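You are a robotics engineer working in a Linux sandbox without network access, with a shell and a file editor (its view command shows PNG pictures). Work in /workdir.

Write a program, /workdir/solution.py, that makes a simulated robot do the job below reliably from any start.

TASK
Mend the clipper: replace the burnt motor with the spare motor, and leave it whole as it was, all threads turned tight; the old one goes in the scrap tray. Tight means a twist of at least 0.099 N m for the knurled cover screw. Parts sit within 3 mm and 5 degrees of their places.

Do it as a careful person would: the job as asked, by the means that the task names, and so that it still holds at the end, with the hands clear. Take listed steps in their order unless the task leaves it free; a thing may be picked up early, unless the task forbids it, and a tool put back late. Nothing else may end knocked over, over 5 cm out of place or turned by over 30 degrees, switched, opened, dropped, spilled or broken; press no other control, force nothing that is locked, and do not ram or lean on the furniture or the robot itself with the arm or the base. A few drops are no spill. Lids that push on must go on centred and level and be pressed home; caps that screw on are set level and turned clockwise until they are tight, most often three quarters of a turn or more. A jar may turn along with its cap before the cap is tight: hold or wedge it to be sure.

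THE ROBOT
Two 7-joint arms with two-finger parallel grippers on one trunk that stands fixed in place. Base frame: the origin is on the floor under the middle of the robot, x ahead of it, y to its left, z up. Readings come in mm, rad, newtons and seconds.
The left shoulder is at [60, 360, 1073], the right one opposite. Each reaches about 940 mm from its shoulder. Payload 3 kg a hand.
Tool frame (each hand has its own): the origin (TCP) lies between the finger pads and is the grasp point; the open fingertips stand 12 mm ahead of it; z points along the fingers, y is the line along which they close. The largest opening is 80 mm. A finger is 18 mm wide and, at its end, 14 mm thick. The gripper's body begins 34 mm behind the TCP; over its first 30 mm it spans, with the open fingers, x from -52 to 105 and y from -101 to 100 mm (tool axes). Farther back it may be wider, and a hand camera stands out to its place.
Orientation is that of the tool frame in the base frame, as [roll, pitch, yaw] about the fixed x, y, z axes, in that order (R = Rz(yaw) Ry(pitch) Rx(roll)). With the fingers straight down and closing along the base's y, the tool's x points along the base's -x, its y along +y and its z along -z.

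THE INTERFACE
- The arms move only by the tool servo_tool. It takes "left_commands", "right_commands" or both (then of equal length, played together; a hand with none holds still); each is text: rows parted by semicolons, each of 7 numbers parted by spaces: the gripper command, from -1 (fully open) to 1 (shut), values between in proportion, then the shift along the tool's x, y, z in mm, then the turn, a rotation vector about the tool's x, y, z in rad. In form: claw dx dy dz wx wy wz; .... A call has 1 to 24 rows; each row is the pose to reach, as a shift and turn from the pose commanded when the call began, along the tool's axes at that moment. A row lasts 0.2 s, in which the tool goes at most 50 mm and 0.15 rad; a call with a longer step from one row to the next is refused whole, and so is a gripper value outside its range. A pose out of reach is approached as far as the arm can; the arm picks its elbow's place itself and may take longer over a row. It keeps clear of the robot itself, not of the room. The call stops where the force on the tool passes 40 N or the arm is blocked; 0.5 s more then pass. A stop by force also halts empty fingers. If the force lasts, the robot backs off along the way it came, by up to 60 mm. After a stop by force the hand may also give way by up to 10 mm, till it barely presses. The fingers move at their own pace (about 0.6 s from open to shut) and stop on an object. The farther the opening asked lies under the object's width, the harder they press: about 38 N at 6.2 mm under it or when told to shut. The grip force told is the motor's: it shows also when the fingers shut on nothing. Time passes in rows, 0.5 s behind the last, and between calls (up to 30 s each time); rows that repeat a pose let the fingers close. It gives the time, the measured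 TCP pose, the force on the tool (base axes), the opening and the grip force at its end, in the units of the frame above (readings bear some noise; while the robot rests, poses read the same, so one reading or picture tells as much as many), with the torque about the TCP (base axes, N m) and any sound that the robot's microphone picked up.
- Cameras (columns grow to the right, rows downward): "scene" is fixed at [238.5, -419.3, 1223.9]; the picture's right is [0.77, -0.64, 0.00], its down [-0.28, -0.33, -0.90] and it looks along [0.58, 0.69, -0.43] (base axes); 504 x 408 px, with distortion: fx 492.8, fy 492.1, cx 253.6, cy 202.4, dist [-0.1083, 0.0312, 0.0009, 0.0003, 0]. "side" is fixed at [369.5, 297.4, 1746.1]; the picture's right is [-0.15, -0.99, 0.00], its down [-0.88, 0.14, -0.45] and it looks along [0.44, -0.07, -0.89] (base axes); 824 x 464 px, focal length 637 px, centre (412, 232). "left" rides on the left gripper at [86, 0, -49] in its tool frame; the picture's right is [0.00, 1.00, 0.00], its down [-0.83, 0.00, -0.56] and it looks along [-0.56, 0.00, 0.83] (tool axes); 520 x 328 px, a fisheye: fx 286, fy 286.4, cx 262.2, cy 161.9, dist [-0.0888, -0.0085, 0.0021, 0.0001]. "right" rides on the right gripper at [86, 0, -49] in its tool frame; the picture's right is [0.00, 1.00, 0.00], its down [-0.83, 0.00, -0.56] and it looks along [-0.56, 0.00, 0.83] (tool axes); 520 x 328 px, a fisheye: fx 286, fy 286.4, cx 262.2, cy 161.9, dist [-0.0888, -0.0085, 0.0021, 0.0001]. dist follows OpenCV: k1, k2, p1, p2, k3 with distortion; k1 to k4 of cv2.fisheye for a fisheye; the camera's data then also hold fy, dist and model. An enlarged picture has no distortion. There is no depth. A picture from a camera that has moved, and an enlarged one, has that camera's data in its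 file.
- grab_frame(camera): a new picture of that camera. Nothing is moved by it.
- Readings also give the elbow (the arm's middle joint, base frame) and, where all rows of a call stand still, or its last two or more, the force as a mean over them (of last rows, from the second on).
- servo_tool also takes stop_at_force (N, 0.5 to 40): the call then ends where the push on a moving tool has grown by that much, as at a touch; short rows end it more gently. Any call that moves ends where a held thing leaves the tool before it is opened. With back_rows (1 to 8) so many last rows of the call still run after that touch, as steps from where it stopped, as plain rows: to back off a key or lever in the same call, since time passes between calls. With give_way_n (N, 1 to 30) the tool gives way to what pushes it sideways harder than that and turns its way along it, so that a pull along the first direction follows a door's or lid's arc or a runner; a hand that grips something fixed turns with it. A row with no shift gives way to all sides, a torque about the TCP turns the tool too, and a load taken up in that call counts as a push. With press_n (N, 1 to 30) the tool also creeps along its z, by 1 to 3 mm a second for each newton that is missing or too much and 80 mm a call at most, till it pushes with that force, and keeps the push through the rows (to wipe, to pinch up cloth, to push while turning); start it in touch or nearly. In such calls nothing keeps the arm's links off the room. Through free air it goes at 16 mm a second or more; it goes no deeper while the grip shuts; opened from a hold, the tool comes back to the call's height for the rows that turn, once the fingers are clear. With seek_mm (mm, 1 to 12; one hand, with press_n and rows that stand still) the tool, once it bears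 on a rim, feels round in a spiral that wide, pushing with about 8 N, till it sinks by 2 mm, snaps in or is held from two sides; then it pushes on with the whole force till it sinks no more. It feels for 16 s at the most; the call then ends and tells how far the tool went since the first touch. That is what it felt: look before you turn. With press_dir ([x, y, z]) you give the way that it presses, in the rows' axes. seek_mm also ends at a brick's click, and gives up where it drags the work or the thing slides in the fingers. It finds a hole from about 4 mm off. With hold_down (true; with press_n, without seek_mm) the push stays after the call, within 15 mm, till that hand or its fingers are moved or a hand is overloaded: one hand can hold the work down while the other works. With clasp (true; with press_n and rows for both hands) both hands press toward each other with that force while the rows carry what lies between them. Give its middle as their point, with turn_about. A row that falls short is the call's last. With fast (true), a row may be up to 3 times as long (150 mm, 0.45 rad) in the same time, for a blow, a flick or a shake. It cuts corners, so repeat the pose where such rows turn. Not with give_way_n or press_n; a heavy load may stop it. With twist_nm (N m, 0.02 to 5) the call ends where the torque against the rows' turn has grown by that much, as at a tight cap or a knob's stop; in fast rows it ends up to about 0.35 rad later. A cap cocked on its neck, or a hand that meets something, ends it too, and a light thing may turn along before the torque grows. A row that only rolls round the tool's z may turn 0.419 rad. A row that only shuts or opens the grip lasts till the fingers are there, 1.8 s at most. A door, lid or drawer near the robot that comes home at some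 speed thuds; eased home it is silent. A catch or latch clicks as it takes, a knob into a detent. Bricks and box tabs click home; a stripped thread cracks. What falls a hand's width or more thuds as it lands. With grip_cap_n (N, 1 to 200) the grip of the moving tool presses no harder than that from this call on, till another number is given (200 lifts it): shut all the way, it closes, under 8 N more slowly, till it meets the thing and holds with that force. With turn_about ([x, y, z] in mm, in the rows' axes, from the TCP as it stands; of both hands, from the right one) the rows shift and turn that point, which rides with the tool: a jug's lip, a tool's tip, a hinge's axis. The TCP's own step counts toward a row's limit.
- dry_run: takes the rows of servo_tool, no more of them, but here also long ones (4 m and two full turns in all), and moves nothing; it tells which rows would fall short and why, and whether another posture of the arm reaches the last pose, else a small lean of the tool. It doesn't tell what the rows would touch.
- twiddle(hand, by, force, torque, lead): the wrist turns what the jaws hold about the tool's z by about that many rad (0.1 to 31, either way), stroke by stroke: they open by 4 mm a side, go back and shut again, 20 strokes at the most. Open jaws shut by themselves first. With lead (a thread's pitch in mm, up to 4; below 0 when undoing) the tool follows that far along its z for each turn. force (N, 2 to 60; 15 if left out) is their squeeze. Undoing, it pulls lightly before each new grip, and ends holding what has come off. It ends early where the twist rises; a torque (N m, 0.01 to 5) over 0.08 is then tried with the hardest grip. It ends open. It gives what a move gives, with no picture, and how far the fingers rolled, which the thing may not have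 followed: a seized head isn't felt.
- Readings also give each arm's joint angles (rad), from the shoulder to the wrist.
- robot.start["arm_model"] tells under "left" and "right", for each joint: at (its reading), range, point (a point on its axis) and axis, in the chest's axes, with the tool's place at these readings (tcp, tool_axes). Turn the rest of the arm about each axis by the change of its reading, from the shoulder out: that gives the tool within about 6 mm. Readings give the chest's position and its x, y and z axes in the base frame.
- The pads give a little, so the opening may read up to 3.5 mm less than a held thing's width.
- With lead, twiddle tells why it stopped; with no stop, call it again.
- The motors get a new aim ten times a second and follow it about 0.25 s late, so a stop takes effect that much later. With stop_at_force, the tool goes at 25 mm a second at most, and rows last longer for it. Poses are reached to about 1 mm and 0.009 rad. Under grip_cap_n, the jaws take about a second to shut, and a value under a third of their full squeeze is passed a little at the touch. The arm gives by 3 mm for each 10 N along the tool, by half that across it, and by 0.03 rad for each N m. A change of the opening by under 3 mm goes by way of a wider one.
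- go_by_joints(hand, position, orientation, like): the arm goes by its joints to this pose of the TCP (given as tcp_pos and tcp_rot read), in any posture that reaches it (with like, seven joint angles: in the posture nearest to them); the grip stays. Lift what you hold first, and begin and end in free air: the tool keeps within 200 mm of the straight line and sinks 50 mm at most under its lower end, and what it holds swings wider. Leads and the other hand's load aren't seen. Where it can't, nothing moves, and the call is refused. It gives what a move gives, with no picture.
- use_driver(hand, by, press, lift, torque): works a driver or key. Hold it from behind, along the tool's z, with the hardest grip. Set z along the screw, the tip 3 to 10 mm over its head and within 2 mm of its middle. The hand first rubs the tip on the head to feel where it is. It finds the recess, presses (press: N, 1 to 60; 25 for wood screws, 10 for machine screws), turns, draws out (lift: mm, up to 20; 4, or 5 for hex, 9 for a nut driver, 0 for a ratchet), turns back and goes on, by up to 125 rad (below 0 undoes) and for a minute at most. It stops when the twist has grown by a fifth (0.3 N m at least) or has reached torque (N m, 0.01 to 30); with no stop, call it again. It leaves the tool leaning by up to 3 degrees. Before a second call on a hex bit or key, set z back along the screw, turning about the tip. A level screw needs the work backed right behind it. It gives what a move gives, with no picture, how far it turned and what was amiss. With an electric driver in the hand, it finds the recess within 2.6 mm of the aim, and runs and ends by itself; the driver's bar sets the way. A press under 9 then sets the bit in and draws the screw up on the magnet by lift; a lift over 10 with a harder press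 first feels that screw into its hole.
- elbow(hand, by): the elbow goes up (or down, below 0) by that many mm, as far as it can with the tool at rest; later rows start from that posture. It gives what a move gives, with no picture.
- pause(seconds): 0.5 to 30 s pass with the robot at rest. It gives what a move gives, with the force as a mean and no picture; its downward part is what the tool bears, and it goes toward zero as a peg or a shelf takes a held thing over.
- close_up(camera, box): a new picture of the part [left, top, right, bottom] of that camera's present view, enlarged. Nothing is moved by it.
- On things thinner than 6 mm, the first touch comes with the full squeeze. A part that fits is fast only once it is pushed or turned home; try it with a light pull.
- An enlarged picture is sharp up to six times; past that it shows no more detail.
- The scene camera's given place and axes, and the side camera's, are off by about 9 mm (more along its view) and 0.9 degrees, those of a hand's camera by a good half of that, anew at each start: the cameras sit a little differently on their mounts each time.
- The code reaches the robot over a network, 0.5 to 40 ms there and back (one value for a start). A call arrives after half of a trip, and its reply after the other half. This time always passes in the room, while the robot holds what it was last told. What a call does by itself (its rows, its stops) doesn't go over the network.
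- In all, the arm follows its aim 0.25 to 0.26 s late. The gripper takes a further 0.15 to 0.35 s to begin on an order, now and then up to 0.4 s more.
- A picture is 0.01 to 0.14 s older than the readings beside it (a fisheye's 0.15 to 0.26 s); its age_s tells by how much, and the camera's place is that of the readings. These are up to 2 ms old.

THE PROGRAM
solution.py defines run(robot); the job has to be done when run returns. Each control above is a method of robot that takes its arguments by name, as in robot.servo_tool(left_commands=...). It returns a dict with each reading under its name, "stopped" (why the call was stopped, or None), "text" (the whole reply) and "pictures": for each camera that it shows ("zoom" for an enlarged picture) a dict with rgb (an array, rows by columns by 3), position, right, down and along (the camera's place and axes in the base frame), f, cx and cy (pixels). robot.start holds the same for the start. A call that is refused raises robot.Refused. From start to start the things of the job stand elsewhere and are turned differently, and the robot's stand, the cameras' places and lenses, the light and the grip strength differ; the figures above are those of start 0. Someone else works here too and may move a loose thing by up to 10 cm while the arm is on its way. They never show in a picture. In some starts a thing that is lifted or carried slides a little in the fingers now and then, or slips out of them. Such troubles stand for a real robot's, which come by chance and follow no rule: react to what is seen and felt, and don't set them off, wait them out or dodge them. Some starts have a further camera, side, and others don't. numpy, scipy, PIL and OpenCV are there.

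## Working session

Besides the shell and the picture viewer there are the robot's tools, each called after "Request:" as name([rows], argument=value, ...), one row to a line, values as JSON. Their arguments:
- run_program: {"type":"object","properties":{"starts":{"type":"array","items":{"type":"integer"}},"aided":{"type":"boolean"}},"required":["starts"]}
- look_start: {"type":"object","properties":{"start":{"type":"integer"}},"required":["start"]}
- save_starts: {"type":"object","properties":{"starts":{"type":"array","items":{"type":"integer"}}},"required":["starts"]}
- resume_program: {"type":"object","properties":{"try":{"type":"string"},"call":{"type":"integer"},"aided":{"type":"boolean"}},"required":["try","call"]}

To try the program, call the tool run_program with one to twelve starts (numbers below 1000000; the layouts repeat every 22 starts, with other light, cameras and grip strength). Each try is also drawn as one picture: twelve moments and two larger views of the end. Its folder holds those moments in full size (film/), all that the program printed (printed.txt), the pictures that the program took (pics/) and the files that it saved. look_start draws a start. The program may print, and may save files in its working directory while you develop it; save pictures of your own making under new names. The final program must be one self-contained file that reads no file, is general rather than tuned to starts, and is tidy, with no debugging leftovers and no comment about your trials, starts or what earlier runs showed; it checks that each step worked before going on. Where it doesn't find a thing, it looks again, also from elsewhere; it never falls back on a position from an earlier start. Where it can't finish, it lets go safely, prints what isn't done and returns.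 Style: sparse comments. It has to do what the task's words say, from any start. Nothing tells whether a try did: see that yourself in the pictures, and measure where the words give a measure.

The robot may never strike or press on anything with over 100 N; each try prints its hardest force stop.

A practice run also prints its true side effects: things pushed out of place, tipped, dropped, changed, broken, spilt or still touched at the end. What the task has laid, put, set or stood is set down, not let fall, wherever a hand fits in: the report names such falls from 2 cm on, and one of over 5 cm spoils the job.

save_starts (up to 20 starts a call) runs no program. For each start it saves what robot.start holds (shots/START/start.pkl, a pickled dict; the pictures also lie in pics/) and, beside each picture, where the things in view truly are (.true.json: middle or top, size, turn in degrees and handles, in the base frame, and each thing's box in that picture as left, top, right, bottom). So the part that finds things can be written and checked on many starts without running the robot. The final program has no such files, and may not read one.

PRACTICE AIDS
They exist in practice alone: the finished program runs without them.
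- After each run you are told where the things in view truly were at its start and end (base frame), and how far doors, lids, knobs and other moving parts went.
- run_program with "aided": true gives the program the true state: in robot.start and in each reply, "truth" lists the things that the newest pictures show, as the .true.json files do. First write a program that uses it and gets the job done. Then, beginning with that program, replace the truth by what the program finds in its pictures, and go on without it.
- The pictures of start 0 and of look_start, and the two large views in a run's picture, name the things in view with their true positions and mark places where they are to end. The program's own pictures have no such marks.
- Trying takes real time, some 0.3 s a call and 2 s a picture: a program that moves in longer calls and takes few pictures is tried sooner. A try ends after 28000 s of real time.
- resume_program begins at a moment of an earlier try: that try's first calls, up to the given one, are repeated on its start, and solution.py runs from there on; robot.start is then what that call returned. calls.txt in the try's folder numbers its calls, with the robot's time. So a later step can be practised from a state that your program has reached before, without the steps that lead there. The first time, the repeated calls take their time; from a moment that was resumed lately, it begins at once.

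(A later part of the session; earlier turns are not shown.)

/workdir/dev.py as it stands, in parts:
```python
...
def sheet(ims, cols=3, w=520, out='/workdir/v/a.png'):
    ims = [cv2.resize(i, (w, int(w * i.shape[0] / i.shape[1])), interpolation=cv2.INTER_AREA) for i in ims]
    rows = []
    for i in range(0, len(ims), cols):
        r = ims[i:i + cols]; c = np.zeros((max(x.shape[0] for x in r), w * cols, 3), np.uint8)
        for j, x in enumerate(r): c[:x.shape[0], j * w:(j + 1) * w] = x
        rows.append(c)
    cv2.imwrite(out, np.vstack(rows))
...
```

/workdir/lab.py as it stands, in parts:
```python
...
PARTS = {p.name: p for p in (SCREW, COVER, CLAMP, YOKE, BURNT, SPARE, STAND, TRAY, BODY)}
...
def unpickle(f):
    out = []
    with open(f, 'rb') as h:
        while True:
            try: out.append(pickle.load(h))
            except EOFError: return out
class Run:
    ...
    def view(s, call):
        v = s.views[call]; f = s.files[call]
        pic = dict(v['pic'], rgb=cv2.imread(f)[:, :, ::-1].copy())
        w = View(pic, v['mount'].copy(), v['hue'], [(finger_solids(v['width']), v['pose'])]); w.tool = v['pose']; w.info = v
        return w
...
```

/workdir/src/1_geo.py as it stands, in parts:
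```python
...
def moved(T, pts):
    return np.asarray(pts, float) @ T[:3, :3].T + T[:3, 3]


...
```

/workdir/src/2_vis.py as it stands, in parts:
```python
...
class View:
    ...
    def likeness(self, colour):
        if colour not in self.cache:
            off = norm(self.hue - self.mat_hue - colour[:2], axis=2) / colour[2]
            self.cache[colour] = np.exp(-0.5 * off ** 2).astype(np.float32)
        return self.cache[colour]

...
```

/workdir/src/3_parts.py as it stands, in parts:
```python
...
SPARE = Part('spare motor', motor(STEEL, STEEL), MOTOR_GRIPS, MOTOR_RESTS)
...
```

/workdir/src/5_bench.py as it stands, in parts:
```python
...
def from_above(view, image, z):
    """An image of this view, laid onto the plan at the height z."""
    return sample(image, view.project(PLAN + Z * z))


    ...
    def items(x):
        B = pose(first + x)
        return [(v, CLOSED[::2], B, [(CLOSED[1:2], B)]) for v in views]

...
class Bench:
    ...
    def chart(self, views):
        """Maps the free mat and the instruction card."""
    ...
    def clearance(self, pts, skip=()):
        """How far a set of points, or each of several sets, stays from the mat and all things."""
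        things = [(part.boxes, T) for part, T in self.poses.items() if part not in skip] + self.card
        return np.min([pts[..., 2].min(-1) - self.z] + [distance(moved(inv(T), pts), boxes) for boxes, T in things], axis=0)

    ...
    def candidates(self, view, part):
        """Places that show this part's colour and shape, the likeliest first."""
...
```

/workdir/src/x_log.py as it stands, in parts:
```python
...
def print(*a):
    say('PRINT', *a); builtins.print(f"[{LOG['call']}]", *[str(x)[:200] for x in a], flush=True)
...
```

View /workdir/v/a.png

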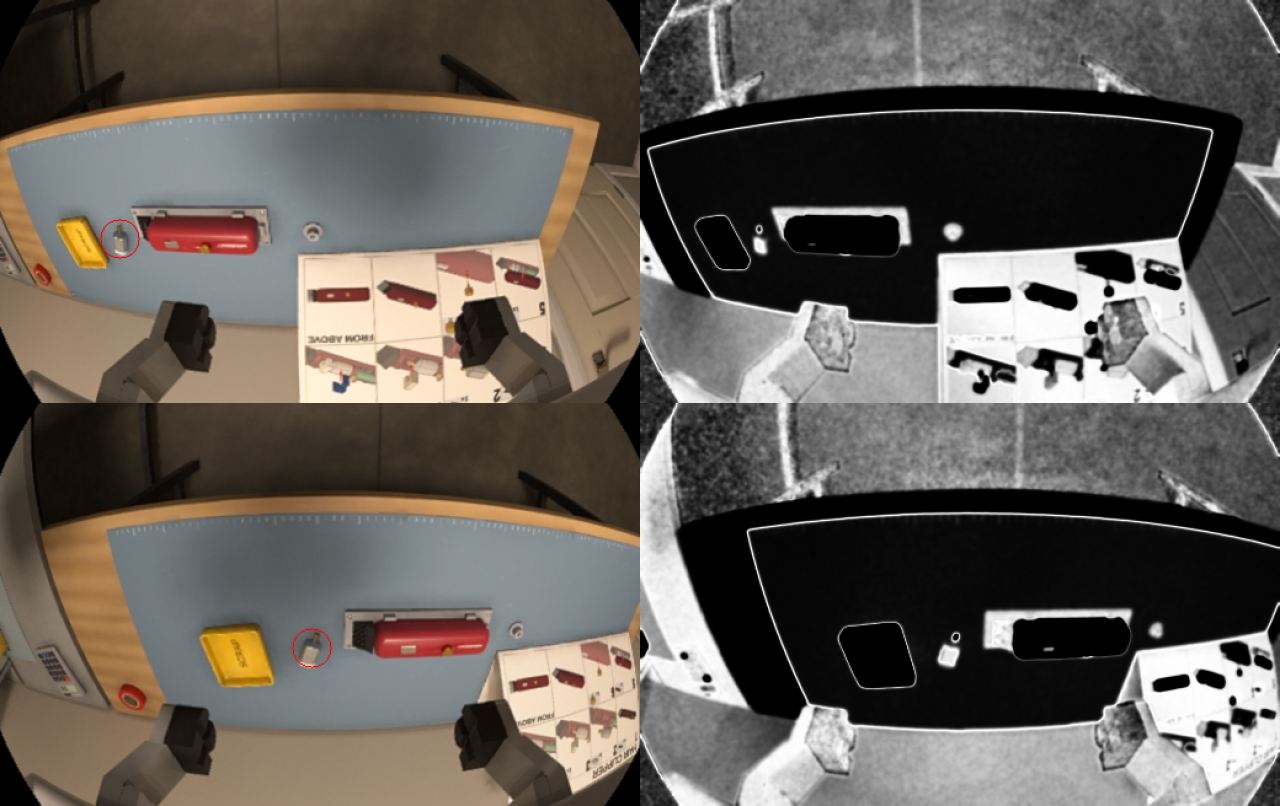

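```bash
cd /workdir && grep -h card runs/029_start*/log.txt | cut -c1-100; cat > /tmp/a.py <<'E'
from lab import *
R=Run(29,3)
F=unpickle(R.dir+'/finds.pkl')
b=Bench(); b.z=F[1]['z']; b.poses={PARTS[n]:T for n,T in F[1]['poses'].items()}
V=[R.view(4),R.view(7)]
for v in V: v.mount=R.views[32]['mount']; v.mat_hue=R.views[32]['hue']
b.chart(V)
for (box,), C in b.card: print('card', moved(C, [0, box[0][1], 0]), moved(C, [0, box[1][1], 0]))
print(b.clearance(np.array([[770,-101,752.]])))
for v in V: print(np.array(b.candidates(v,SPARE)))
light = from_above(V[0], V[0].log.mean(2), b.z)
pale = from_above(V[0], V[0].likeness((0.17, -0.17, 0.12)), b.z) > 0.3
bright = pale & (light > np.median(light[b.mat]) + 0.25)
im=from_above(V[0],V[0].rgb,b.z)[:,:,::-1]
g=lambda m: cv2.cvtColor((m*255).astype(np.uint8),cv2.COLOR_GRAY2BGR)
sheet([im,g(bright),g(b.mat)],3,500)
E
./py /tmp/a.py
```

```text
[  66  160]    card [851.83 300.1  741.8 ] [854.21 777.9  741.8 ]
[  65  161]    card [852.35 270.87 742.08] [819.14 572.78 742.08]
[  59  130]    card [752.87 251.09 740.44] [763.14 764.49 740.44]
[  59  126]    card [643.55 397.64 742.07] [646.83 725.98 742.07]
[  59  127]    card [895.75 338.2  741.35] [899.2  568.04 741.35]
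[  77  204]    card [850.61 286.32 741.64] [823.84 773.04 741.64]
[  59  129]    card [754.84 170.06 741.56] [742.22 675.12 741.56]
[  66  163]    card [857.43 243.54 741.36] [850.05 736.   741.36]
[  59  131]    card [847.86 239.36 742.03] [782.06 726.78 742.03]
[  66  155]    card [847.53 113.81 741.67] [853.38 503.76 741.67]
[  66  158]    card [834.75 236.45 741.74] [852.32 626.9  741.74]
card [801.25 192.53 741.03] [788.69 695.03 741.03]
10.966779286266615
[[ 956.     -7.    754.53]
 [ 949.5   -50.5   751.03]
 [ 778.   -109.5   751.03]
 [ 748.    227.5   769.03]
 [ 796.    617.    769.03]
 [ 970.5  -364.    754.53]]
[[ 954.5  -334.    754.53]
 [ 949.    197.    769.03]
 [ 722.    619.5   754.53]
 [ 775.5  -104.5   751.03]
 [ 750.5   225.    769.03]
 [ 802.    599.5   754.53]]
```

View /workdir/v/a.png

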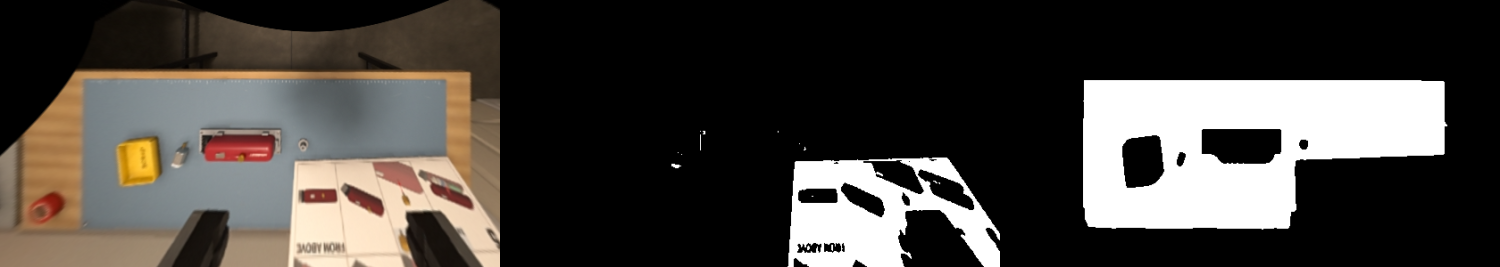

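```bash
cd /workdir && ./lg 029 6 236 325 165 | grep -v "PRINT\|put "; grep -h "40 N\|passe" runs/029_start6/log.txt | cut -c1-200
```

```text
[236 447] see recheck burnt motor 0.82 at [695.83 -3.55 751.36] yaw -90.1 tilt 0.0 true [696.0, -3.0, 752.0] -90.0 tilt 0 pic 236
[236 447] plan burnt motor 11: right grasp [0. 0. 15.] lean 0 yaw 75 goal [751.25 -166.94 745.36] -105 spare 75 hand 31
[236 447] pick right burnt motor
[240 461] see recheck burnt motor 0.72 at [695.69 -3.48 751.36] yaw -90.0 tilt 0.0 true [696.0, -3.0, 752.0] -90.0 tilt 0 pic 240
[246 469] holds w 25.5 grip 38.0 at [695.6 5.1 755.7]
[250 474] see check_grasp burnt motor 0.62 at [750.04 -174.41 786.59] yaw -104.8 tilt 4.6 true [750.0, -175.0, 786.0] -105.0 tilt 1 pic 250
[250 474] slid; grasp now [0.87 0. 13.67] w 25.5
[250 474] plan burnt motor 11: right grasp [0.87 0. 13.67] lean 5 yaw 45 goal [755.29 -169.27 745.36] -135 spare 86 hand 28
[253 478] see check_grasp burnt motor 0.70 at [748.84 -176.57 783.07] yaw -135.0 tilt 4.0 true [749.0, -177.0, 784.0] -135.0 tilt 5 pic 253
[253 478] slid; grasp now [0.34 0. 14.83] w 25.5
[253 478] plan burnt motor 11: right grasp [0.34 0. 14.83] lean 1 yaw 75 goal [751.25 -166.94 745.36] -105 spare 77 hand 31
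[256 482] see check_grasp burnt motor 0.65 at [748.7 -176.24 786.16] yaw -105.6 tilt 3.5 true [749.0, -176.0, 786.0] -106.0 tilt 1 pic 256
[256 482] slid; grasp now [0.66 0. 13.76] w 25.5
[256 482] plan burnt motor 11: right grasp [0.66 0. 13.76] lean 4 yaw 45 goal [755.29 -169.27 745.36] -135 spare 84 hand 28
[259 486] see check_grasp burnt motor 0.68 at [748.36 -175.81 785.1] yaw -134.7 tilt 3.5 true [748.0, -176.0, 786.0] -135.0 tilt 4 pic 259
[259 486] slid; grasp now [0.23 0.01 14.87] w 25.5
[259 486] plan burnt motor 11: right grasp [0.23 0.01 14.87] lean 1 yaw 75 goal [751.25 -166.94 745.36] -105 spare 77 hand 31
[262 490] see check_grasp burnt motor 0.68 at [749.05 -175.58 785.87] yaw -105.1 tilt 3.3 true [749.0, -176.0, 786.0] -105.0 tilt 1 pic 262
[262 490] slid; grasp now [0.55 0. 14.23] w 25.5
[262 490] plan burnt motor 11: right grasp [0.55 0. 14.23] lean 4 yaw 45 goal [755.29 -169.27 745.36] -135 spare 84 hand 29
[265 494] see check_grasp burnt motor 0.67 at [749.24 -175.04 784.54] yaw -135.0 tilt 3.1 true [749.0, -175.0, 785.0] -135.0 tilt 4 pic 265
[265 494] slid; grasp now [0.19 0. 14.59] w 25.5
[265 494] plan burnt motor 11: right grasp [0.19 0. 14.59] lean 1 yaw 75 goal [751.25 -166.94 745.36] -105 spare 77 hand 30
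[268 498] see check_grasp burnt motor 0.69 at [748.88 -176.83 787.07] yaw -105.4 tilt 2.4 true [749.0, -177.0, 787.0] -105.0 tilt 1 pic 268
[270 499] see recheck scrap tray 0.60 at [750.84 -175.7 752.36] yaw 89.9 tilt 0.0 true [750.0, -175.0, 753.0] -90.0 tilt 0 pic 270
[272 503] ! right [751.2 -167.4 760.2] w 25.5 touch 
[276 507] see recheck burnt motor 0.74 at [748.63 -175.74 755.36] yaw -105.4 tilt 0.0 true [749.0, -176.0, 756.0] -105.0 tilt 0 pic 276
[283 521] see refit_clipper clipper 0.63 at [791.22 168.13 767.54] yaw -90.1 tilt 0.0 true [790.0, 154.0, 768.0] -90.0 tilt 0 pic 280
[283 521] refit True [790.25 153.67 741.36] -90.2 true [790.0, 154.0, 768.0] -90.0 tilt 0 [280, 283]
[283 521] plan spare motor none
[283 521] plan spare motor 49: right grasp [9. -2.05 15.64] lean 20 yaw 180 goal [695.03 4. 741.36] -90 spare 115 hand 26
[283 521] pick right spare motor
[288 540] see recheck spare motor 0.72 at [835.94 -51.33 751.36] yaw -60.7 tilt 0.0 true [836.0, -51.0, 752.0] -61.0 tilt 0 pic 288
[290 543] ! right [835.3 -52.3 756.7] w 65.6 the force on the tool passed its limit at 40 N (the readings are from after the 
[291 545] holds w 55.4 grip 37.6 at [835.6 -52.6 756.9]
[295 550] see check_grasp spare motor 0.63 at [694.69 -5.3 782.36] yaw -90.2 tilt 18.6 true [695.0, -5.0, 784.0] -90.0 tilt 0 pic 295
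[295 550] slid; grasp now [9. -2.99 15.79] w 55.4
[295 550] plan spare motor none
[295 550] plan spare motor 18: right grasp [9. -2.99 15.79] lean 38 yaw 180 goal [695.03 4. 741.36] -90 spare 140 hand 19
[298 554] see check_grasp spare motor 0.72 at [695.66 -4.81 781.31] yaw -90.1 tilt 13.2 true [695.0, -5.0, 783.0] -90.0 tilt 18 pic 298
[298 554] slid; grasp now [9. -2.01 15.69] w 55.4
[298 554] plan spare motor none
[298 554] plan spare motor 16: right grasp [9. -2.01 15.69] lean 25 yaw 180 goal [695.03 4. 741.36] -90 spare 124 hand 28
[301 558] see check_grasp spare motor 0.68 at [694.9 -5.11 781.67] yaw -90.2 tilt 12.4 true [695.0, -5.0, 783.0] -90.0 tilt 5 pic 301
[301 558] slid; grasp now [9. -0.8 16.15] w 55.4
[301 558] plan spare motor none
[301 558] plan spare motor 15: right grasp [9. -0.8 16.15] lean 13 yaw 180 goal [695.03 4. 741.36] -90 spare 100 hand 27
[304 562] see check_grasp spare motor 0.71 at [695.1 -5.5 781.27] yaw -90.2 tilt 0.4 true [695.0, -5.0, 782.0] -90.0 tilt 7 pic 304
[306 566] ! right [694.7 -4.4 757.9] w 55.4 touch 
[310 570] see recheck spare motor 0.78 at [694.43 -5.11 751.36] yaw -90.4 tilt 0.0 true [695.0, -5.0, 752.0] -90.0 tilt 0 pic 310
[310 570] plan spare motor 10: left grasp [0. 0. 19.] lean 0 yaw -90 goal [790.25 153.67 755.36] -90 spare 37 hand 23
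[310 570] pick left spare motor
[315 583] see recheck spare motor 0.82 at [694.48 -4.97 751.36] yaw -90.6 tilt 0.0 true [695.0, -5.0, 752.0] -90.0 tilt 0 pic 315
[318 588] holds w 25.9 grip 37.9 at [694.2 4.3 759.6]
[322 594] see check_grasp spare motor 0.68 at [789.77 142.98 796.75] yaw -90.0 tilt 0.5 true [790.0, 143.0, 797.0] -90.0 tilt 1 pic 322
[ 290  543]    ! right [835.3 -52.3 756.7] w 65.6 stopped in row 7 (right hand): the force on the tool passed its limit at 40 N (the readings are from after the  
```

```bash
cd /workdir && ./lg 029 10 236 440 150 | grep -v "PRINT\|refit_clipper" | head -70
```

```text
[239 413] see recheck burnt motor 0.75 at [651.36 -211.07 754.44] yaw -45.7 tilt 0.0 true [651.0, -211.0, 756.0] -45.0 tilt 0 pic 239
[245 422] refit True [689.55 104.88 740.44] -90.4 true [690.0, 105.0, 768.0] -90.0 tilt 0 [242, 245]
[245 422] plan spare motor 10: left grasp [0. 0. 19.] lean 0 yaw -90 goal [689.55 104.88 754.44] -90 spare 116 hand 23
[245 422] pick left spare motor
[248 430] see recheck spare motor 0.78 at [562.77 86.73 750.44] yaw -107.7 tilt 0.0 true [563.0, 87.0, 752.0] -107.0 tilt 0 pic 248
[253 436] holds w 25.5 grip 48.4 at [565.9 95.6 759.]
[254 437] put spare motor seat tcp [689.56 105.28 773.]
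[257 441] see check_grasp spare motor 0.63 at [688.56 95.72 795.84] yaw -90.2 tilt 0.1 true [688.0, 96.0, 798.0] -90.0 tilt 1 pic 257
[261 446] ! left [689.9 105.6 775.3] w 25.5 touch 
[262 448] ! left [689.6 105.8 775.3] w 25.5 touch 
[264 449] see check_grasp spare motor 0.25 at [689.55 96.47 766.55] yaw -90.2 tilt 1.1 true [690.0, 97.0, 768.0] -90.0 tilt 1 pic 264
[271 456] ! left [688.7 104.4 775.2] w 25.5 touch 
[272 458] ! left [689.4 104.2 775.3] w 25.5 touch 
[274 459] see check_grasp spare motor 0.24 at [689.38 94.79 766.52] yaw -90.1 tilt 0.1 true [689.0, 95.0, 768.0] -90.0 tilt 1 pic 274
[279 464] ! left [690.2 106.5 777.1] w 25.5 touch 
[281 465] see check_grasp spare motor 0.23 at [690.14 97.11 768.17] yaw -90.4 tilt 0.2 true [690.0, 97.0, 770.0] -90.0 tilt 1 pic 281
[290 474] ! left [691.1 104.8 775.4] w 25.5 touch 
[291 475] ! left [691. 105. 775.4] w 25.5 touch 
[293 476] see check_grasp spare motor 0.24 at [690.94 95.89 767.36] yaw -90.4 tilt 5.3 true [691.0, 96.0, 768.0] -90.0 tilt 1 pic 293
[298 482] ! left [688.6 104.7 775.3] w 25.5 touch 
[299 484] ! left [688.6 104.7 775.3] w 25.5 touch 
[301 484] see check_grasp spare motor 0.23 at [688.57 95.3 766.67] yaw -90.4 tilt 0.7 true [688.0, 95.0, 768.0] -90.0 tilt 1 pic 301
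[304 489] ! left [689.5 103.8 775.2] w 25.5 touch 
[305 490] ! left [689.4 102.8 775.2] w 25.5 touch 
[307 491] see check_grasp spare motor 0.26 at [689.32 93.66 767.23] yaw -90.4 tilt 4.9 true [689.0, 94.0, 768.0] -90.0 tilt 1 pic 307
[316 500] ! left [689.9 107.3 777.1] w 25.5 touch 
[318 500] see check_grasp spare motor 0.30 at [689.7 97.9 768.57] yaw -90.5 tilt 1.9 true [690.0, 98.0, 770.0] -90.0 tilt 1 pic 318
[325 508] ! left [689.8 104.4 775.3] w 25.5 touch 
[326 509] ! left [690. 104.4 775.3] w 25.5 touch 
[328 510] see check_grasp spare motor 0.24 at [689.93 95.28 767.41] yaw -90.3 tilt 5.3 true [690.0, 95.0, 768.0] -90.0 tilt 1 pic 328
[330 512] plan spare motor 1: left grasp [-0.4 0. 18.56] lean 0 yaw -90 goal [689.55 104.88 754.44] -90 spare 116 hand 23
[330 512] plan spare motor 1: left grasp [-0.4 0. 18.56] lean 0 yaw -90 goal [590.07 4. 740.44] -90 spare 153 hand 26
[330 512] put spare motor between tcp [590.07 4.4 759.]
[333 517] see check_grasp spare motor 0.66 at [589.63 -5.38 781.98] yaw -90.3 tilt 0.3 true [590.0, -5.0, 784.0] -90.0 tilt 1 pic 333
[335 521] ! left [589.9 3.9 759.3] w 25.5 touch 
[339 525] see recheck spare motor 0.74 at [589.88 -5.77 750.44] yaw -90.5 tilt 0.0 true [590.0, -6.0, 752.0] -90.0 tilt 0 pic 339
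[345 535] refit True [690.35 104.04 740.44] -90.4 true [690.0, 104.0, 768.0] -90.0 tilt 0 [342, 345]
[345 535] plan spare motor 9: left grasp [0. 0. 19.] lean 0 yaw -90 goal [690.35 104.04 754.44] -90 spare 114 hand 23
[345 535] pick left spare motor
[348 539] see recheck spare motor 0.76 at [589.58 -5.54 750.44] yaw -90.4 tilt 0.0 true [590.0, -6.0, 752.0] -90.0 tilt 0 pic 348
[353 545] holds w 25.6 grip 47.4 at [589.4 3.8 759.]
[354 546] put spare motor seat tcp [690.35 104.38 773.]
[357 550] see check_grasp spare motor 0.62 at [690.95 95.05 793.03] yaw -90.4 tilt 0.7 true [691.0, 95.0, 795.0] -90.0 tilt 1 pic 357
[359 554] ! left [689.6 104. 775.2] w 25.6 touch 
[360 556] ! left [689.5 104.1 775.2] w 25.6 touch 
[362 557] see check_grasp spare motor 0.23 at [689.35 96.19 767.03] yaw -90.4 tilt 2.3 true [690.0, 96.0, 768.0] -90.0 tilt 1 pic 362
[366 562] ! left [690.6 104.1 775.4] w 25.6 touch 
[367 563] ! left [690.6 104.1 775.4] w 25.6 touch 
[369 564] see check_grasp spare motor 0.29 at [690.55 94.83 766.9] yaw -90.4 tilt 1.1 true [691.0, 95.0, 768.0] -90.0 tilt 1 pic 369
[375 570] ! left [690.5 105.8 776.9] w 25.6 touch 
[377 571] see check_grasp spare motor 0.25 at [690.47 96.68 768.9] yaw -90.4 tilt 4.0 true [690.0, 97.0, 770.0] -90.0 tilt 0 pic 377
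[380 575] ! left [690.7 104.4 775.3] w 25.6 touch 
[381 576] ! left [690.8 104.4 775.3] w 25.6 touch 
[383 578] see check_grasp spare motor 0.25 at [690.8 95.27 767.63] yaw -90.4 tilt 4.5 true [691.0, 95.0, 768.0] -90.0 tilt 1 pic 383
[389 584] ! left [689.1 105.3 775.4] w 25.6 touch 
[390 586] ! left [689.1 105.2 775.4] w 25.6 touch 
[392 586] see check_grasp spare motor 0.22 at [689.05 96.15 767.33] yaw -90.4 tilt 5.2 true [689.0, 96.0, 768.0] -90.0 tilt 1 pic 392
[399 593] ! left [690.2 101.1 777.1] w 25.6 touch 
[401 594] see check_grasp spare motor 0.25 at [690.15 91.74 768.66] yaw -90.4 tilt 0.8 true [690.0, 92.0, 770.0] -90.0 tilt 1 pic 401
[404 599] ! left [690.4 107.2 777.2] w 25.6 touch 
[406 600] see check_grasp spare motor 0.23 at [690.19 97.9 768.92] yaw -90.4 tilt 1.1 true [690.0, 98.0, 770.0] -90.0 tilt 1 pic 406
[410 604] ! left [690.7 104.2 775.2] w 25.6 touch 
[411 606] ! left [690.6 104.2 775.2] w 25.6 touch 
[413 607] see check_grasp spare motor 0.27 at [690.55 94.94 767.03] yaw -90.4 tilt 1.2 true [691.0, 95.0, 768.0] -90.0 tilt 1 pic 413
[415 610] plan spare motor 1: left grasp [-0.33 0. 18.56] lean 0 yaw -90 goal [690.35 104.04 754.44] -90 spare 115 hand 23
[415 610] plan spare motor 1: left grasp [-0.33 0. 18.56] lean 0 yaw -90 goal [590.06 4. 740.44] -90 spare 153 hand 26
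[415 610] put spare motor between tcp [590.06 4.33 759.]
[418 614] see check_grasp spare motor 0.60 at [591.11 -4.47 781.6] yaw -90.3 tilt 0.7 true [591.0, -4.0, 784.0] -90.0 tilt 1 pic 418
[420 618] ! left [590.2 4.2 759.1] w 25.6 touch 
[424 622] see recheck spare motor 0.76 at [590.07 -5.27 750.44] yaw -90.5 tilt 0.0 true [590.0, -5.0, 752.0] -90.0 tilt 0 pic 424
```

```bash
cd /workdir && for s in 4 19; do ./lg 029 $s 0 999 150 | grep -B6 -A7 "left the tool"; echo; done; ./lg 029 16 350 366 150; grep -h -B1 "slid; " runs/029_start{0,1,6,8,9,10,19}/log.txt | grep -v "^--" | sed 's/  */ /g' | grep -A1 "cover\|screw" | grep -v "^--" | cut -c1-150
```

```text
[254 521] plan spare motor none
[254 521] plan spare motor 62: left grasp [9. 4.5 17.79] lean 30 yaw -90 goal [686. -4.99 741.64] -0 spare 98 hand 8
[254 521] pick left spare motor
[257 534] see recheck spare motor 0.82 at [847.31 9.2 751.64] yaw 68.2 tilt 0.0 true [847.0, 9.0, 752.0] 68.0 tilt 0 pic 257
[264 543] holds w 55.0 grip 40.3 at [842.7 10.3 759.6]
[265 544] put spare motor between tcp [695. -0.31 759.6]
[266 549] ! left [695.5 -0.9 790.5] w 0.1 the held thing left the tool; the commanded pose is now the measured one 
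[267 550] hunt spare motor
[276 570] see identify spare motor 0.06 at [905.12 157.91 755.14] yaw 4.3 tilt 90.0 true [691.0, -6.0, 752.0] 0.0 tilt 0 pic 276
[282 596] see identify spare motor 0.77 at [690.74 -5.94 751.64] yaw 0.2 tilt 0.0 true [691.0, -6.0, 752.0] 0.0 tilt 0 pic 282
[282 596] PRINT spare motor: it slipped from the fingers
[282 596] plan spare motor 12: left grasp [0. 0. 19.] lean 0 yaw -90 goal [790.26 154.28 755.64] -90 spare 37 hand 23
[282 596] pick left spare motor
[285 615] see recheck spare motor 0.80 at [690.91 -6.17 751.64] yaw 0.0 tilt 0.0 true [691.0, -6.0, 752.0] 0.0 tilt 0 pic 285

[352 567] see recheck screw 0.91 at [599.4 279.55 758.77] yaw -121.2 tilt 0.0 true [600.0, 279.0, 758.0] 12.0 tilt 0 pic 352
[356 571] ! left [599.3 278.6 786.1] w 30.9 touch 
[357 572] PRINT screw: the fingers met something on their way down
[357 572] plan screw 1: left grasp [0. 0. 24.5] lean 0 yaw -75 goal [589.45 132.71 784.37] -165 spare 222 hand 51
[357 572] pick left screw
[360 576] see recheck screw 0.90 at [599.55 279.55 758.77] yaw -121.6 tilt 0.0 true [600.0, 279.0, 758.0] 12.0 tilt 0 pic 360
[364 581] holds w 14.5 grip 52.1 at [599.9 280. 772.5]
[365 583] put screw seat tcp [589.45 132.71 808.8]
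[ 161 321] see check_grasp cover 0.55 at [693.3 430.62 785. ] yaw -90.0 tilt 0.3 true [693.0, 431.0, 786.0] -90.0 tilt 1 (0.2s) pic 161
[ 161 321] slid; grasp now [-0.79 -0. 16.63] w 45.1
[ 128 283] see check_grasp screw 0.87 at [800.59 329.07 787.6 ] yaw -90.1 tilt 0.4 true [800.0, 330.0, 788.0] 40.0 tilt 0 (0.3s) pic 128
[ 128 283] slid; grasp now [ 0.01 0.12 25.7 ] w 14.8
[ 131 285] see check_grasp screw 0.85 at [798.54 327.86 786.77] yaw -104.2 tilt 0.5 true [798.0, 328.0, 788.0] 31.0 tilt 0 (0.2s) pic 131
[ 131 285] slid; grasp now [ 0.03 0.07 25.53] w 14.5
[ 175 332] see check_grasp cover 0.63 at [699.01 327.5 782.99] yaw -89.9 tilt 0.3 true [699.0, 327.0, 785.0] -90.0 tilt 0 (0.3s) pic 175
[ 175 332] slid; grasp now [40.21 0. 17.47] w 45.1
[ 154 318] see check_grasp cover 0.78 at [695.1 325.43 784.36] yaw -90.5 tilt 0.3 true [695.0, 326.0, 786.0] -91.0 tilt 0 (0.3s) pic 154
[ 154 318] slid; grasp now [-0.29 -0. 18.66] w 45.3
[ 146 285] see check_grasp cover 0.57 at [590.31 308.53 784.76] yaw -90.2 tilt 0.5 true [590.0, 309.0, 788.0] -90.0 tilt 0 (0.3s) pic 146
[ 146 285] slid; grasp now [ 0.66 0. 17.56] w 45.1
```

```bash
cd /workdir && ./lg 029 4 225 262 150; for s in 0 4 6 7 8 16 17 19; do echo "== $s: misses" $(./lg 029 $s 0 999 | grep -c "see check_grasp") $(./lg 029 $s 0 999 | grep -c "sank"); ./lg 029 $s 0 999 170 | tail -7 | grep "!" | tail -3; done
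```

```text
[225 396] see recheck burnt motor 0.80 at [643.06 -102.5 755.56] yaw -86.0 tilt 0.0 true [643.0, -102.0, 756.0] -86.0 tilt 0 pic 225
[231 407] see refit_clipper clipper 0.67 at [690.24 118.1 767.75] yaw -90.3 tilt 0.0 true [690.0, 104.0, 768.0] -90.0 tilt 0 pic 228
[231 407] refit True [689.4 103.58 741.56] -90.5 true [690.0, 104.0, 768.0] -90.0 tilt 0 [228, 231]
[231 407] plan spare motor 12: left grasp [0. 0. 19.] lean 0 yaw -91 goal [689.4 103.58 755.56] -91 spare 115 hand 23
[231 407] pick left spare motor
[234 416] see recheck spare motor 0.78 at [781.8 45.2 751.56] yaw 4.4 tilt 0.0 true [782.0, 45.0, 752.0] 5.0 tilt 0 pic 234
[237 421] holds w 25.6 grip 40.1 at [772.8 44.7 760.1]
[239 423] hunt spare motor
[248 441] see identify spare motor 0.19 at [949.62 -87.65 751.56] yaw -90.1 tilt 0.0 true [785.0, 46.0, 752.0] -7.0 tilt 0 pic 248
[254 467] see identify spare motor 0.78 at [784.32 45.26 751.56] yaw -7.0 tilt 0.0 true [785.0, 46.0, 752.0] -7.0 tilt 0 pic 254
[254 467] PRINT spare motor: it slipped from the fingers
[254 467] plan spare motor 13: left grasp [0. 0. 19.] lean 0 yaw -91 goal [689.4 103.58 755.56] -91 spare 115 hand 23
[254 467] pick left spare motor
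[257 488] see recheck spare motor 0.78 at [784.58 45.23 751.56] yaw -6.9 tilt 0.0 true [785.0, 46.0, 752.0] -7.0 tilt 0 pic 257
[260 493] holds w 25.6 grip 39.7 at [775.6 46.8 760.6]
[261 494] put spare motor seat tcp [689.4 103.68 774.6]
== 0: misses 13 0
[497 844] ! left [789.9 233.6 804.5] w 15.0 the torque grew by the amount asked; the commanded pose is now the measured one 
[500 860] ! left [789.9 233.9 804.5] w 23.9 the twist at the wrist rose to the torque asked for 0.192
[503 875] ! left [789.7 234.2 804.9] w 23.8 the twist at the wrist rose to the torque asked for 0.035
== 4: misses 10 0
[406 731] ! left [689.4 132.4 803.9] w 14.8 the torque grew by the amount asked; the commanded pose is now the measured one 
[411 748] ! left [689. 131.5 804.] w 24.6 the twist at the wrist rose to the torque asked for 0.192
[414 764] ! left [689.6 132.2 804.6] w 25.0 the twist at the wrist rose to the torque asked for 0.035
== 6: misses 23 2
[522 875] ! left [789. 182. 803.6] w 14.6 the torque grew by the amount asked; the commanded pose is now the measured one 
[525 891] ! left [788.6 181.3 804.] w 24.9 the twist at the wrist rose to the torque asked for 0.192
[528 906] ! left [789.3 181.5 802.9] w 25.1 the twist at the wrist rose to the torque asked for 0.035
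== 7: misses 15 1
[504 791] ! left [790. 132.8 805.] w 14.8 the torque grew by the amount asked; the commanded pose is now the measured one 
[507 808] ! left [790.1 132.4 805.2] w 24.8 the twist at the wrist rose to the torque asked for 0.035
[511 824] ! left [790.5 132.7 804.3] w 24.8 the twist at the wrist rose to the torque asked for 0.035
== 8: misses 16 1
[520 836] ! left [789.3 132.4 804.2] w 14.9 the torque grew by the amount asked; the commanded pose is now the measured one 
[523 855] ! left [789. 131.6 805.6] w 24.0 the twist at the wrist rose to the torque asked for 0.646
[527 872] ! left [790.4 132.5 804.5] w 24.3 the twist at the wrist rose to the torque asked for 0.192
== 16: misses 12 1
[433 696] ! left [589. 132.1 805.] w 14.9 the torque grew by the amount asked; the commanded pose is now the measured one 
[437 714] ! left [589.3 132.5 805.] w 24.7 the twist at the wrist rose to the torque asked for 0.192
[443 732] ! left [589.8 132.6 804.7] w 24.7 the twist at the wrist rose to the torque asked for 0.035
== 17: misses 11 1
[429 741] ! left [839.5 232.2 804.1] w 14.9 the torque grew by the amount asked; the commanded pose is now the measured one 
[432 760] ! left [839.9 231.8 803.6] w 24.0 the twist at the wrist rose to the torque asked for 0.454
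[435 774] ! left [839.9 231.8 804.1] w 24.1 the twist at the wrist rose to the torque asked for 0.052
== 19: misses 12 0
[439 867] ! left [790.4 182.6 804.2] w 15.2 the torque grew by the amount asked; the commanded pose is now the measured one 
[442 884] ! left [790.2 182.3 804.2] w 24.7 the twist at the wrist rose to the torque asked for 0.384
[445 899] ! left [789.6 181.8 803.9] w 25.0 the twist at the wrist rose to the torque asked for 0.035
```

```bash
cd /workdir && for s in 0 4 6 7 8 10 16 17 19; do echo -n "$s: "; ./lg 029 $s 0 999 170 | grep "see over_screw\|see recheck screw" | tail -1 | sed 's/.*true//'; done; cat runs/029_start0/printed.txt | tail -3; ls runs/029_start0; ./lg 029 7 330 514 140 | grep -v "refit\|plan\|pick\|holds" | head -50
```

```text
0:  [790.0, 234.0, 795.0] -25.0 tilt 0 pic 439
4:  [690.0, 133.0, 795.0] -24.0 tilt 0 pic 369
6:  [790.0, 182.0, 795.0] -10.0 tilt 0 pic 459
7:  [790.0, 132.0, 795.0] 6.0 tilt 0 pic 445
8:  [790.0, 132.0, 795.0] 29.0 tilt 0 pic 453
10:  [690.0, 132.0, 795.0] -15.0 tilt 0 pic 561
16:  [590.0, 132.0, 795.0] -33.0 tilt 0 pic 381
17:  [841.0, 232.0, 795.0] 24.0 tilt 0 pic 382
19:  [790.0, 182.0, 795.0] -21.0 tilt 0 pic 397
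[161] cover: it slid in the fingers
[506] The clipper is mended.
bench.pkl
calls.txt
film
film.png
finds.pkl
log.txt
matches.pkl
pics
printed.txt
solution.py
views.pkl
[330 552] ! left [786.4 72.2 785.9] w 25.2 touch 
[330 552] ? left hand out of reach, approached as far as the arm can: row 2 (row 2: the arm is stretched; short by 4.0 mm and 0.017 rad)
[332 553] see check_grasp yoke 0.72 at [786.34 74.14 775.57] yaw -89.7 tilt 17.6 true [786.0, 74.0, 776.0] -90.0 tilt 15 pic 332
[332 553] slid; grasp now [-1.4 0.01 22.5] w 25.2
[336 559] ! left [791.5 73.1 781.3] w 25.2 touch 
[338 560] see check_grasp yoke 0.57 at [791.72 71.43 770.79] yaw -89.6 tilt 2.0 true [792.0, 72.0, 771.0] -90.0 tilt 2 pic 338
[347 568] ! left [792.5 70.6 781.5] w 25.2 touch 
[349 569] see check_grasp yoke 0.64 at [792.49 69.02 770.74] yaw -90.0 tilt 2.3 true [793.0, 70.0, 771.0] -90.0 tilt 2 pic 349
[358 577] ! left [789.1 71.5 776.7] w 25.2 touch 
[359 579] ! left [789. 72. 776.7] w 25.2 touch 
[363 583] see recheck yoke 0.95 at [789.53 70.36 766.03] yaw -89.5 tilt 0.0 true [789.0, 70.0, 766.0] -90.0 tilt 0 pic 363
[372 596] see recheck clamp 0.92 at [695.63 189.43 757.88] yaw -89.7 tilt 0.0 true [695.0, 189.0, 758.0] -90.0 tilt 0 pic 372
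[378 604] put clamp seat tcp [789.85 103.56 778.2]
[381 608] see check_grasp clamp 0.87 at [787.25 103.27 798.94] yaw -90.1 tilt 1.0 true [787.0, 103.0, 799.0] -90.0 tilt 0 pic 381
[389 616] ! left [789.7 103.7 778.6] w 33.7 touch | heard snap 
[390 618] ! left [790.3 103.7 778.4] w 33.7 touch 
[394 622] see recheck clamp 0.90 at [790.05 103.15 769.88] yaw -89.6 tilt 0.0 true [790.0, 103.0, 770.0] -90.0 tilt 0 pic 394
[403 636] see recheck cover 0.77 at [696.36 325.93 756.66] yaw -90.0 tilt 0.0 true [696.0, 326.0, 757.0] -90.0 tilt 0 pic 403
[409 644] put cover seat tcp [790.29 118.16 780.6]
[412 649] see check_grasp cover 0.59 at [789.21 118.07 807.01] yaw -90.2 tilt 1.0 true [789.0, 118.0, 807.0] -90.0 tilt 0 pic 412
[418 656] ! left [789.7 117.6 780.5] w 44.9 touch 
[419 658] ! left [789.5 117.9 780.5] w 44.9 touch 
[423 662] see recheck cover 0.63 at [789.75 117.61 777.66] yaw -89.6 tilt 0.0 true [790.0, 118.0, 778.0] -90.0 tilt 0 pic 423
[426 667] see recheck screw 0.93 at [800.47 280.08 758.73] yaw -75.3 tilt 0.0 true [800.0, 280.0, 758.0] 49.0 tilt 0 pic 426
[432 674] put screw seat tcp [790.23 131.99 808.9]
[435 679] see check_grasp screw 0.81 at [790.55 130.16 825.46] yaw -119.9 tilt 0.5 true [790.0, 131.0, 825.0] 6.0 tilt 1 pic 435
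[438 683] ! left [790.2 131.6 808.4] w 14.4 touch 
[442 687] see recheck screw 0.94 at [790.3 132.05 795.03] yaw -120.4 tilt 0.0 true [790.0, 132.0, 795.0] 6.0 tilt 0 pic 442
[442 687] tighten 
[445 691] see recheck screw 0.95 at [790.17 132.14 795.03] yaw -120.1 tilt 0.0 true [790.0, 132.0, 795.0] 6.0 tilt 0 pic 445
[449 695] arc [790.17 132.14 808.83] -70 70
[504 791] ! left [790. 132.8 805.] w 14.8 the torque grew by the amount asked; the commanded pose is now the measured one 
[507 808] ! left [790.1 132.4 805.2] w 24.8 the twist at the wrist rose to the torque asked for 0.035
[511 824] ! left [790.5 132.7 804.3] w 24.8 the twist at the wrist rose to the torque asked for 0.035
[514 830] PRINT The clipper is mended.
[514 830] end
```

```bash
cd /workdir; ls; wc -l src/*
```

```text
__pycache__
base.py
build.sh
dev.py
lab.py
lg
mock.py
mont.py
old
pics
py
runs
shots
solution.py
src
start0
v
vis.py
   83 src/1_geo.py
  238 src/2_vis.py
  112 src/3_parts.py
  162 src/4_arm.py
  213 src/5_bench.py
  581 src/6_job.py
   42 src/x_gather.py
   20 src/x_grip.py
   13 src/x_hand.py
   93 src/x_log.py
    3 src/x_quick.py
   24 src/x_seek.py
 1584 total
```

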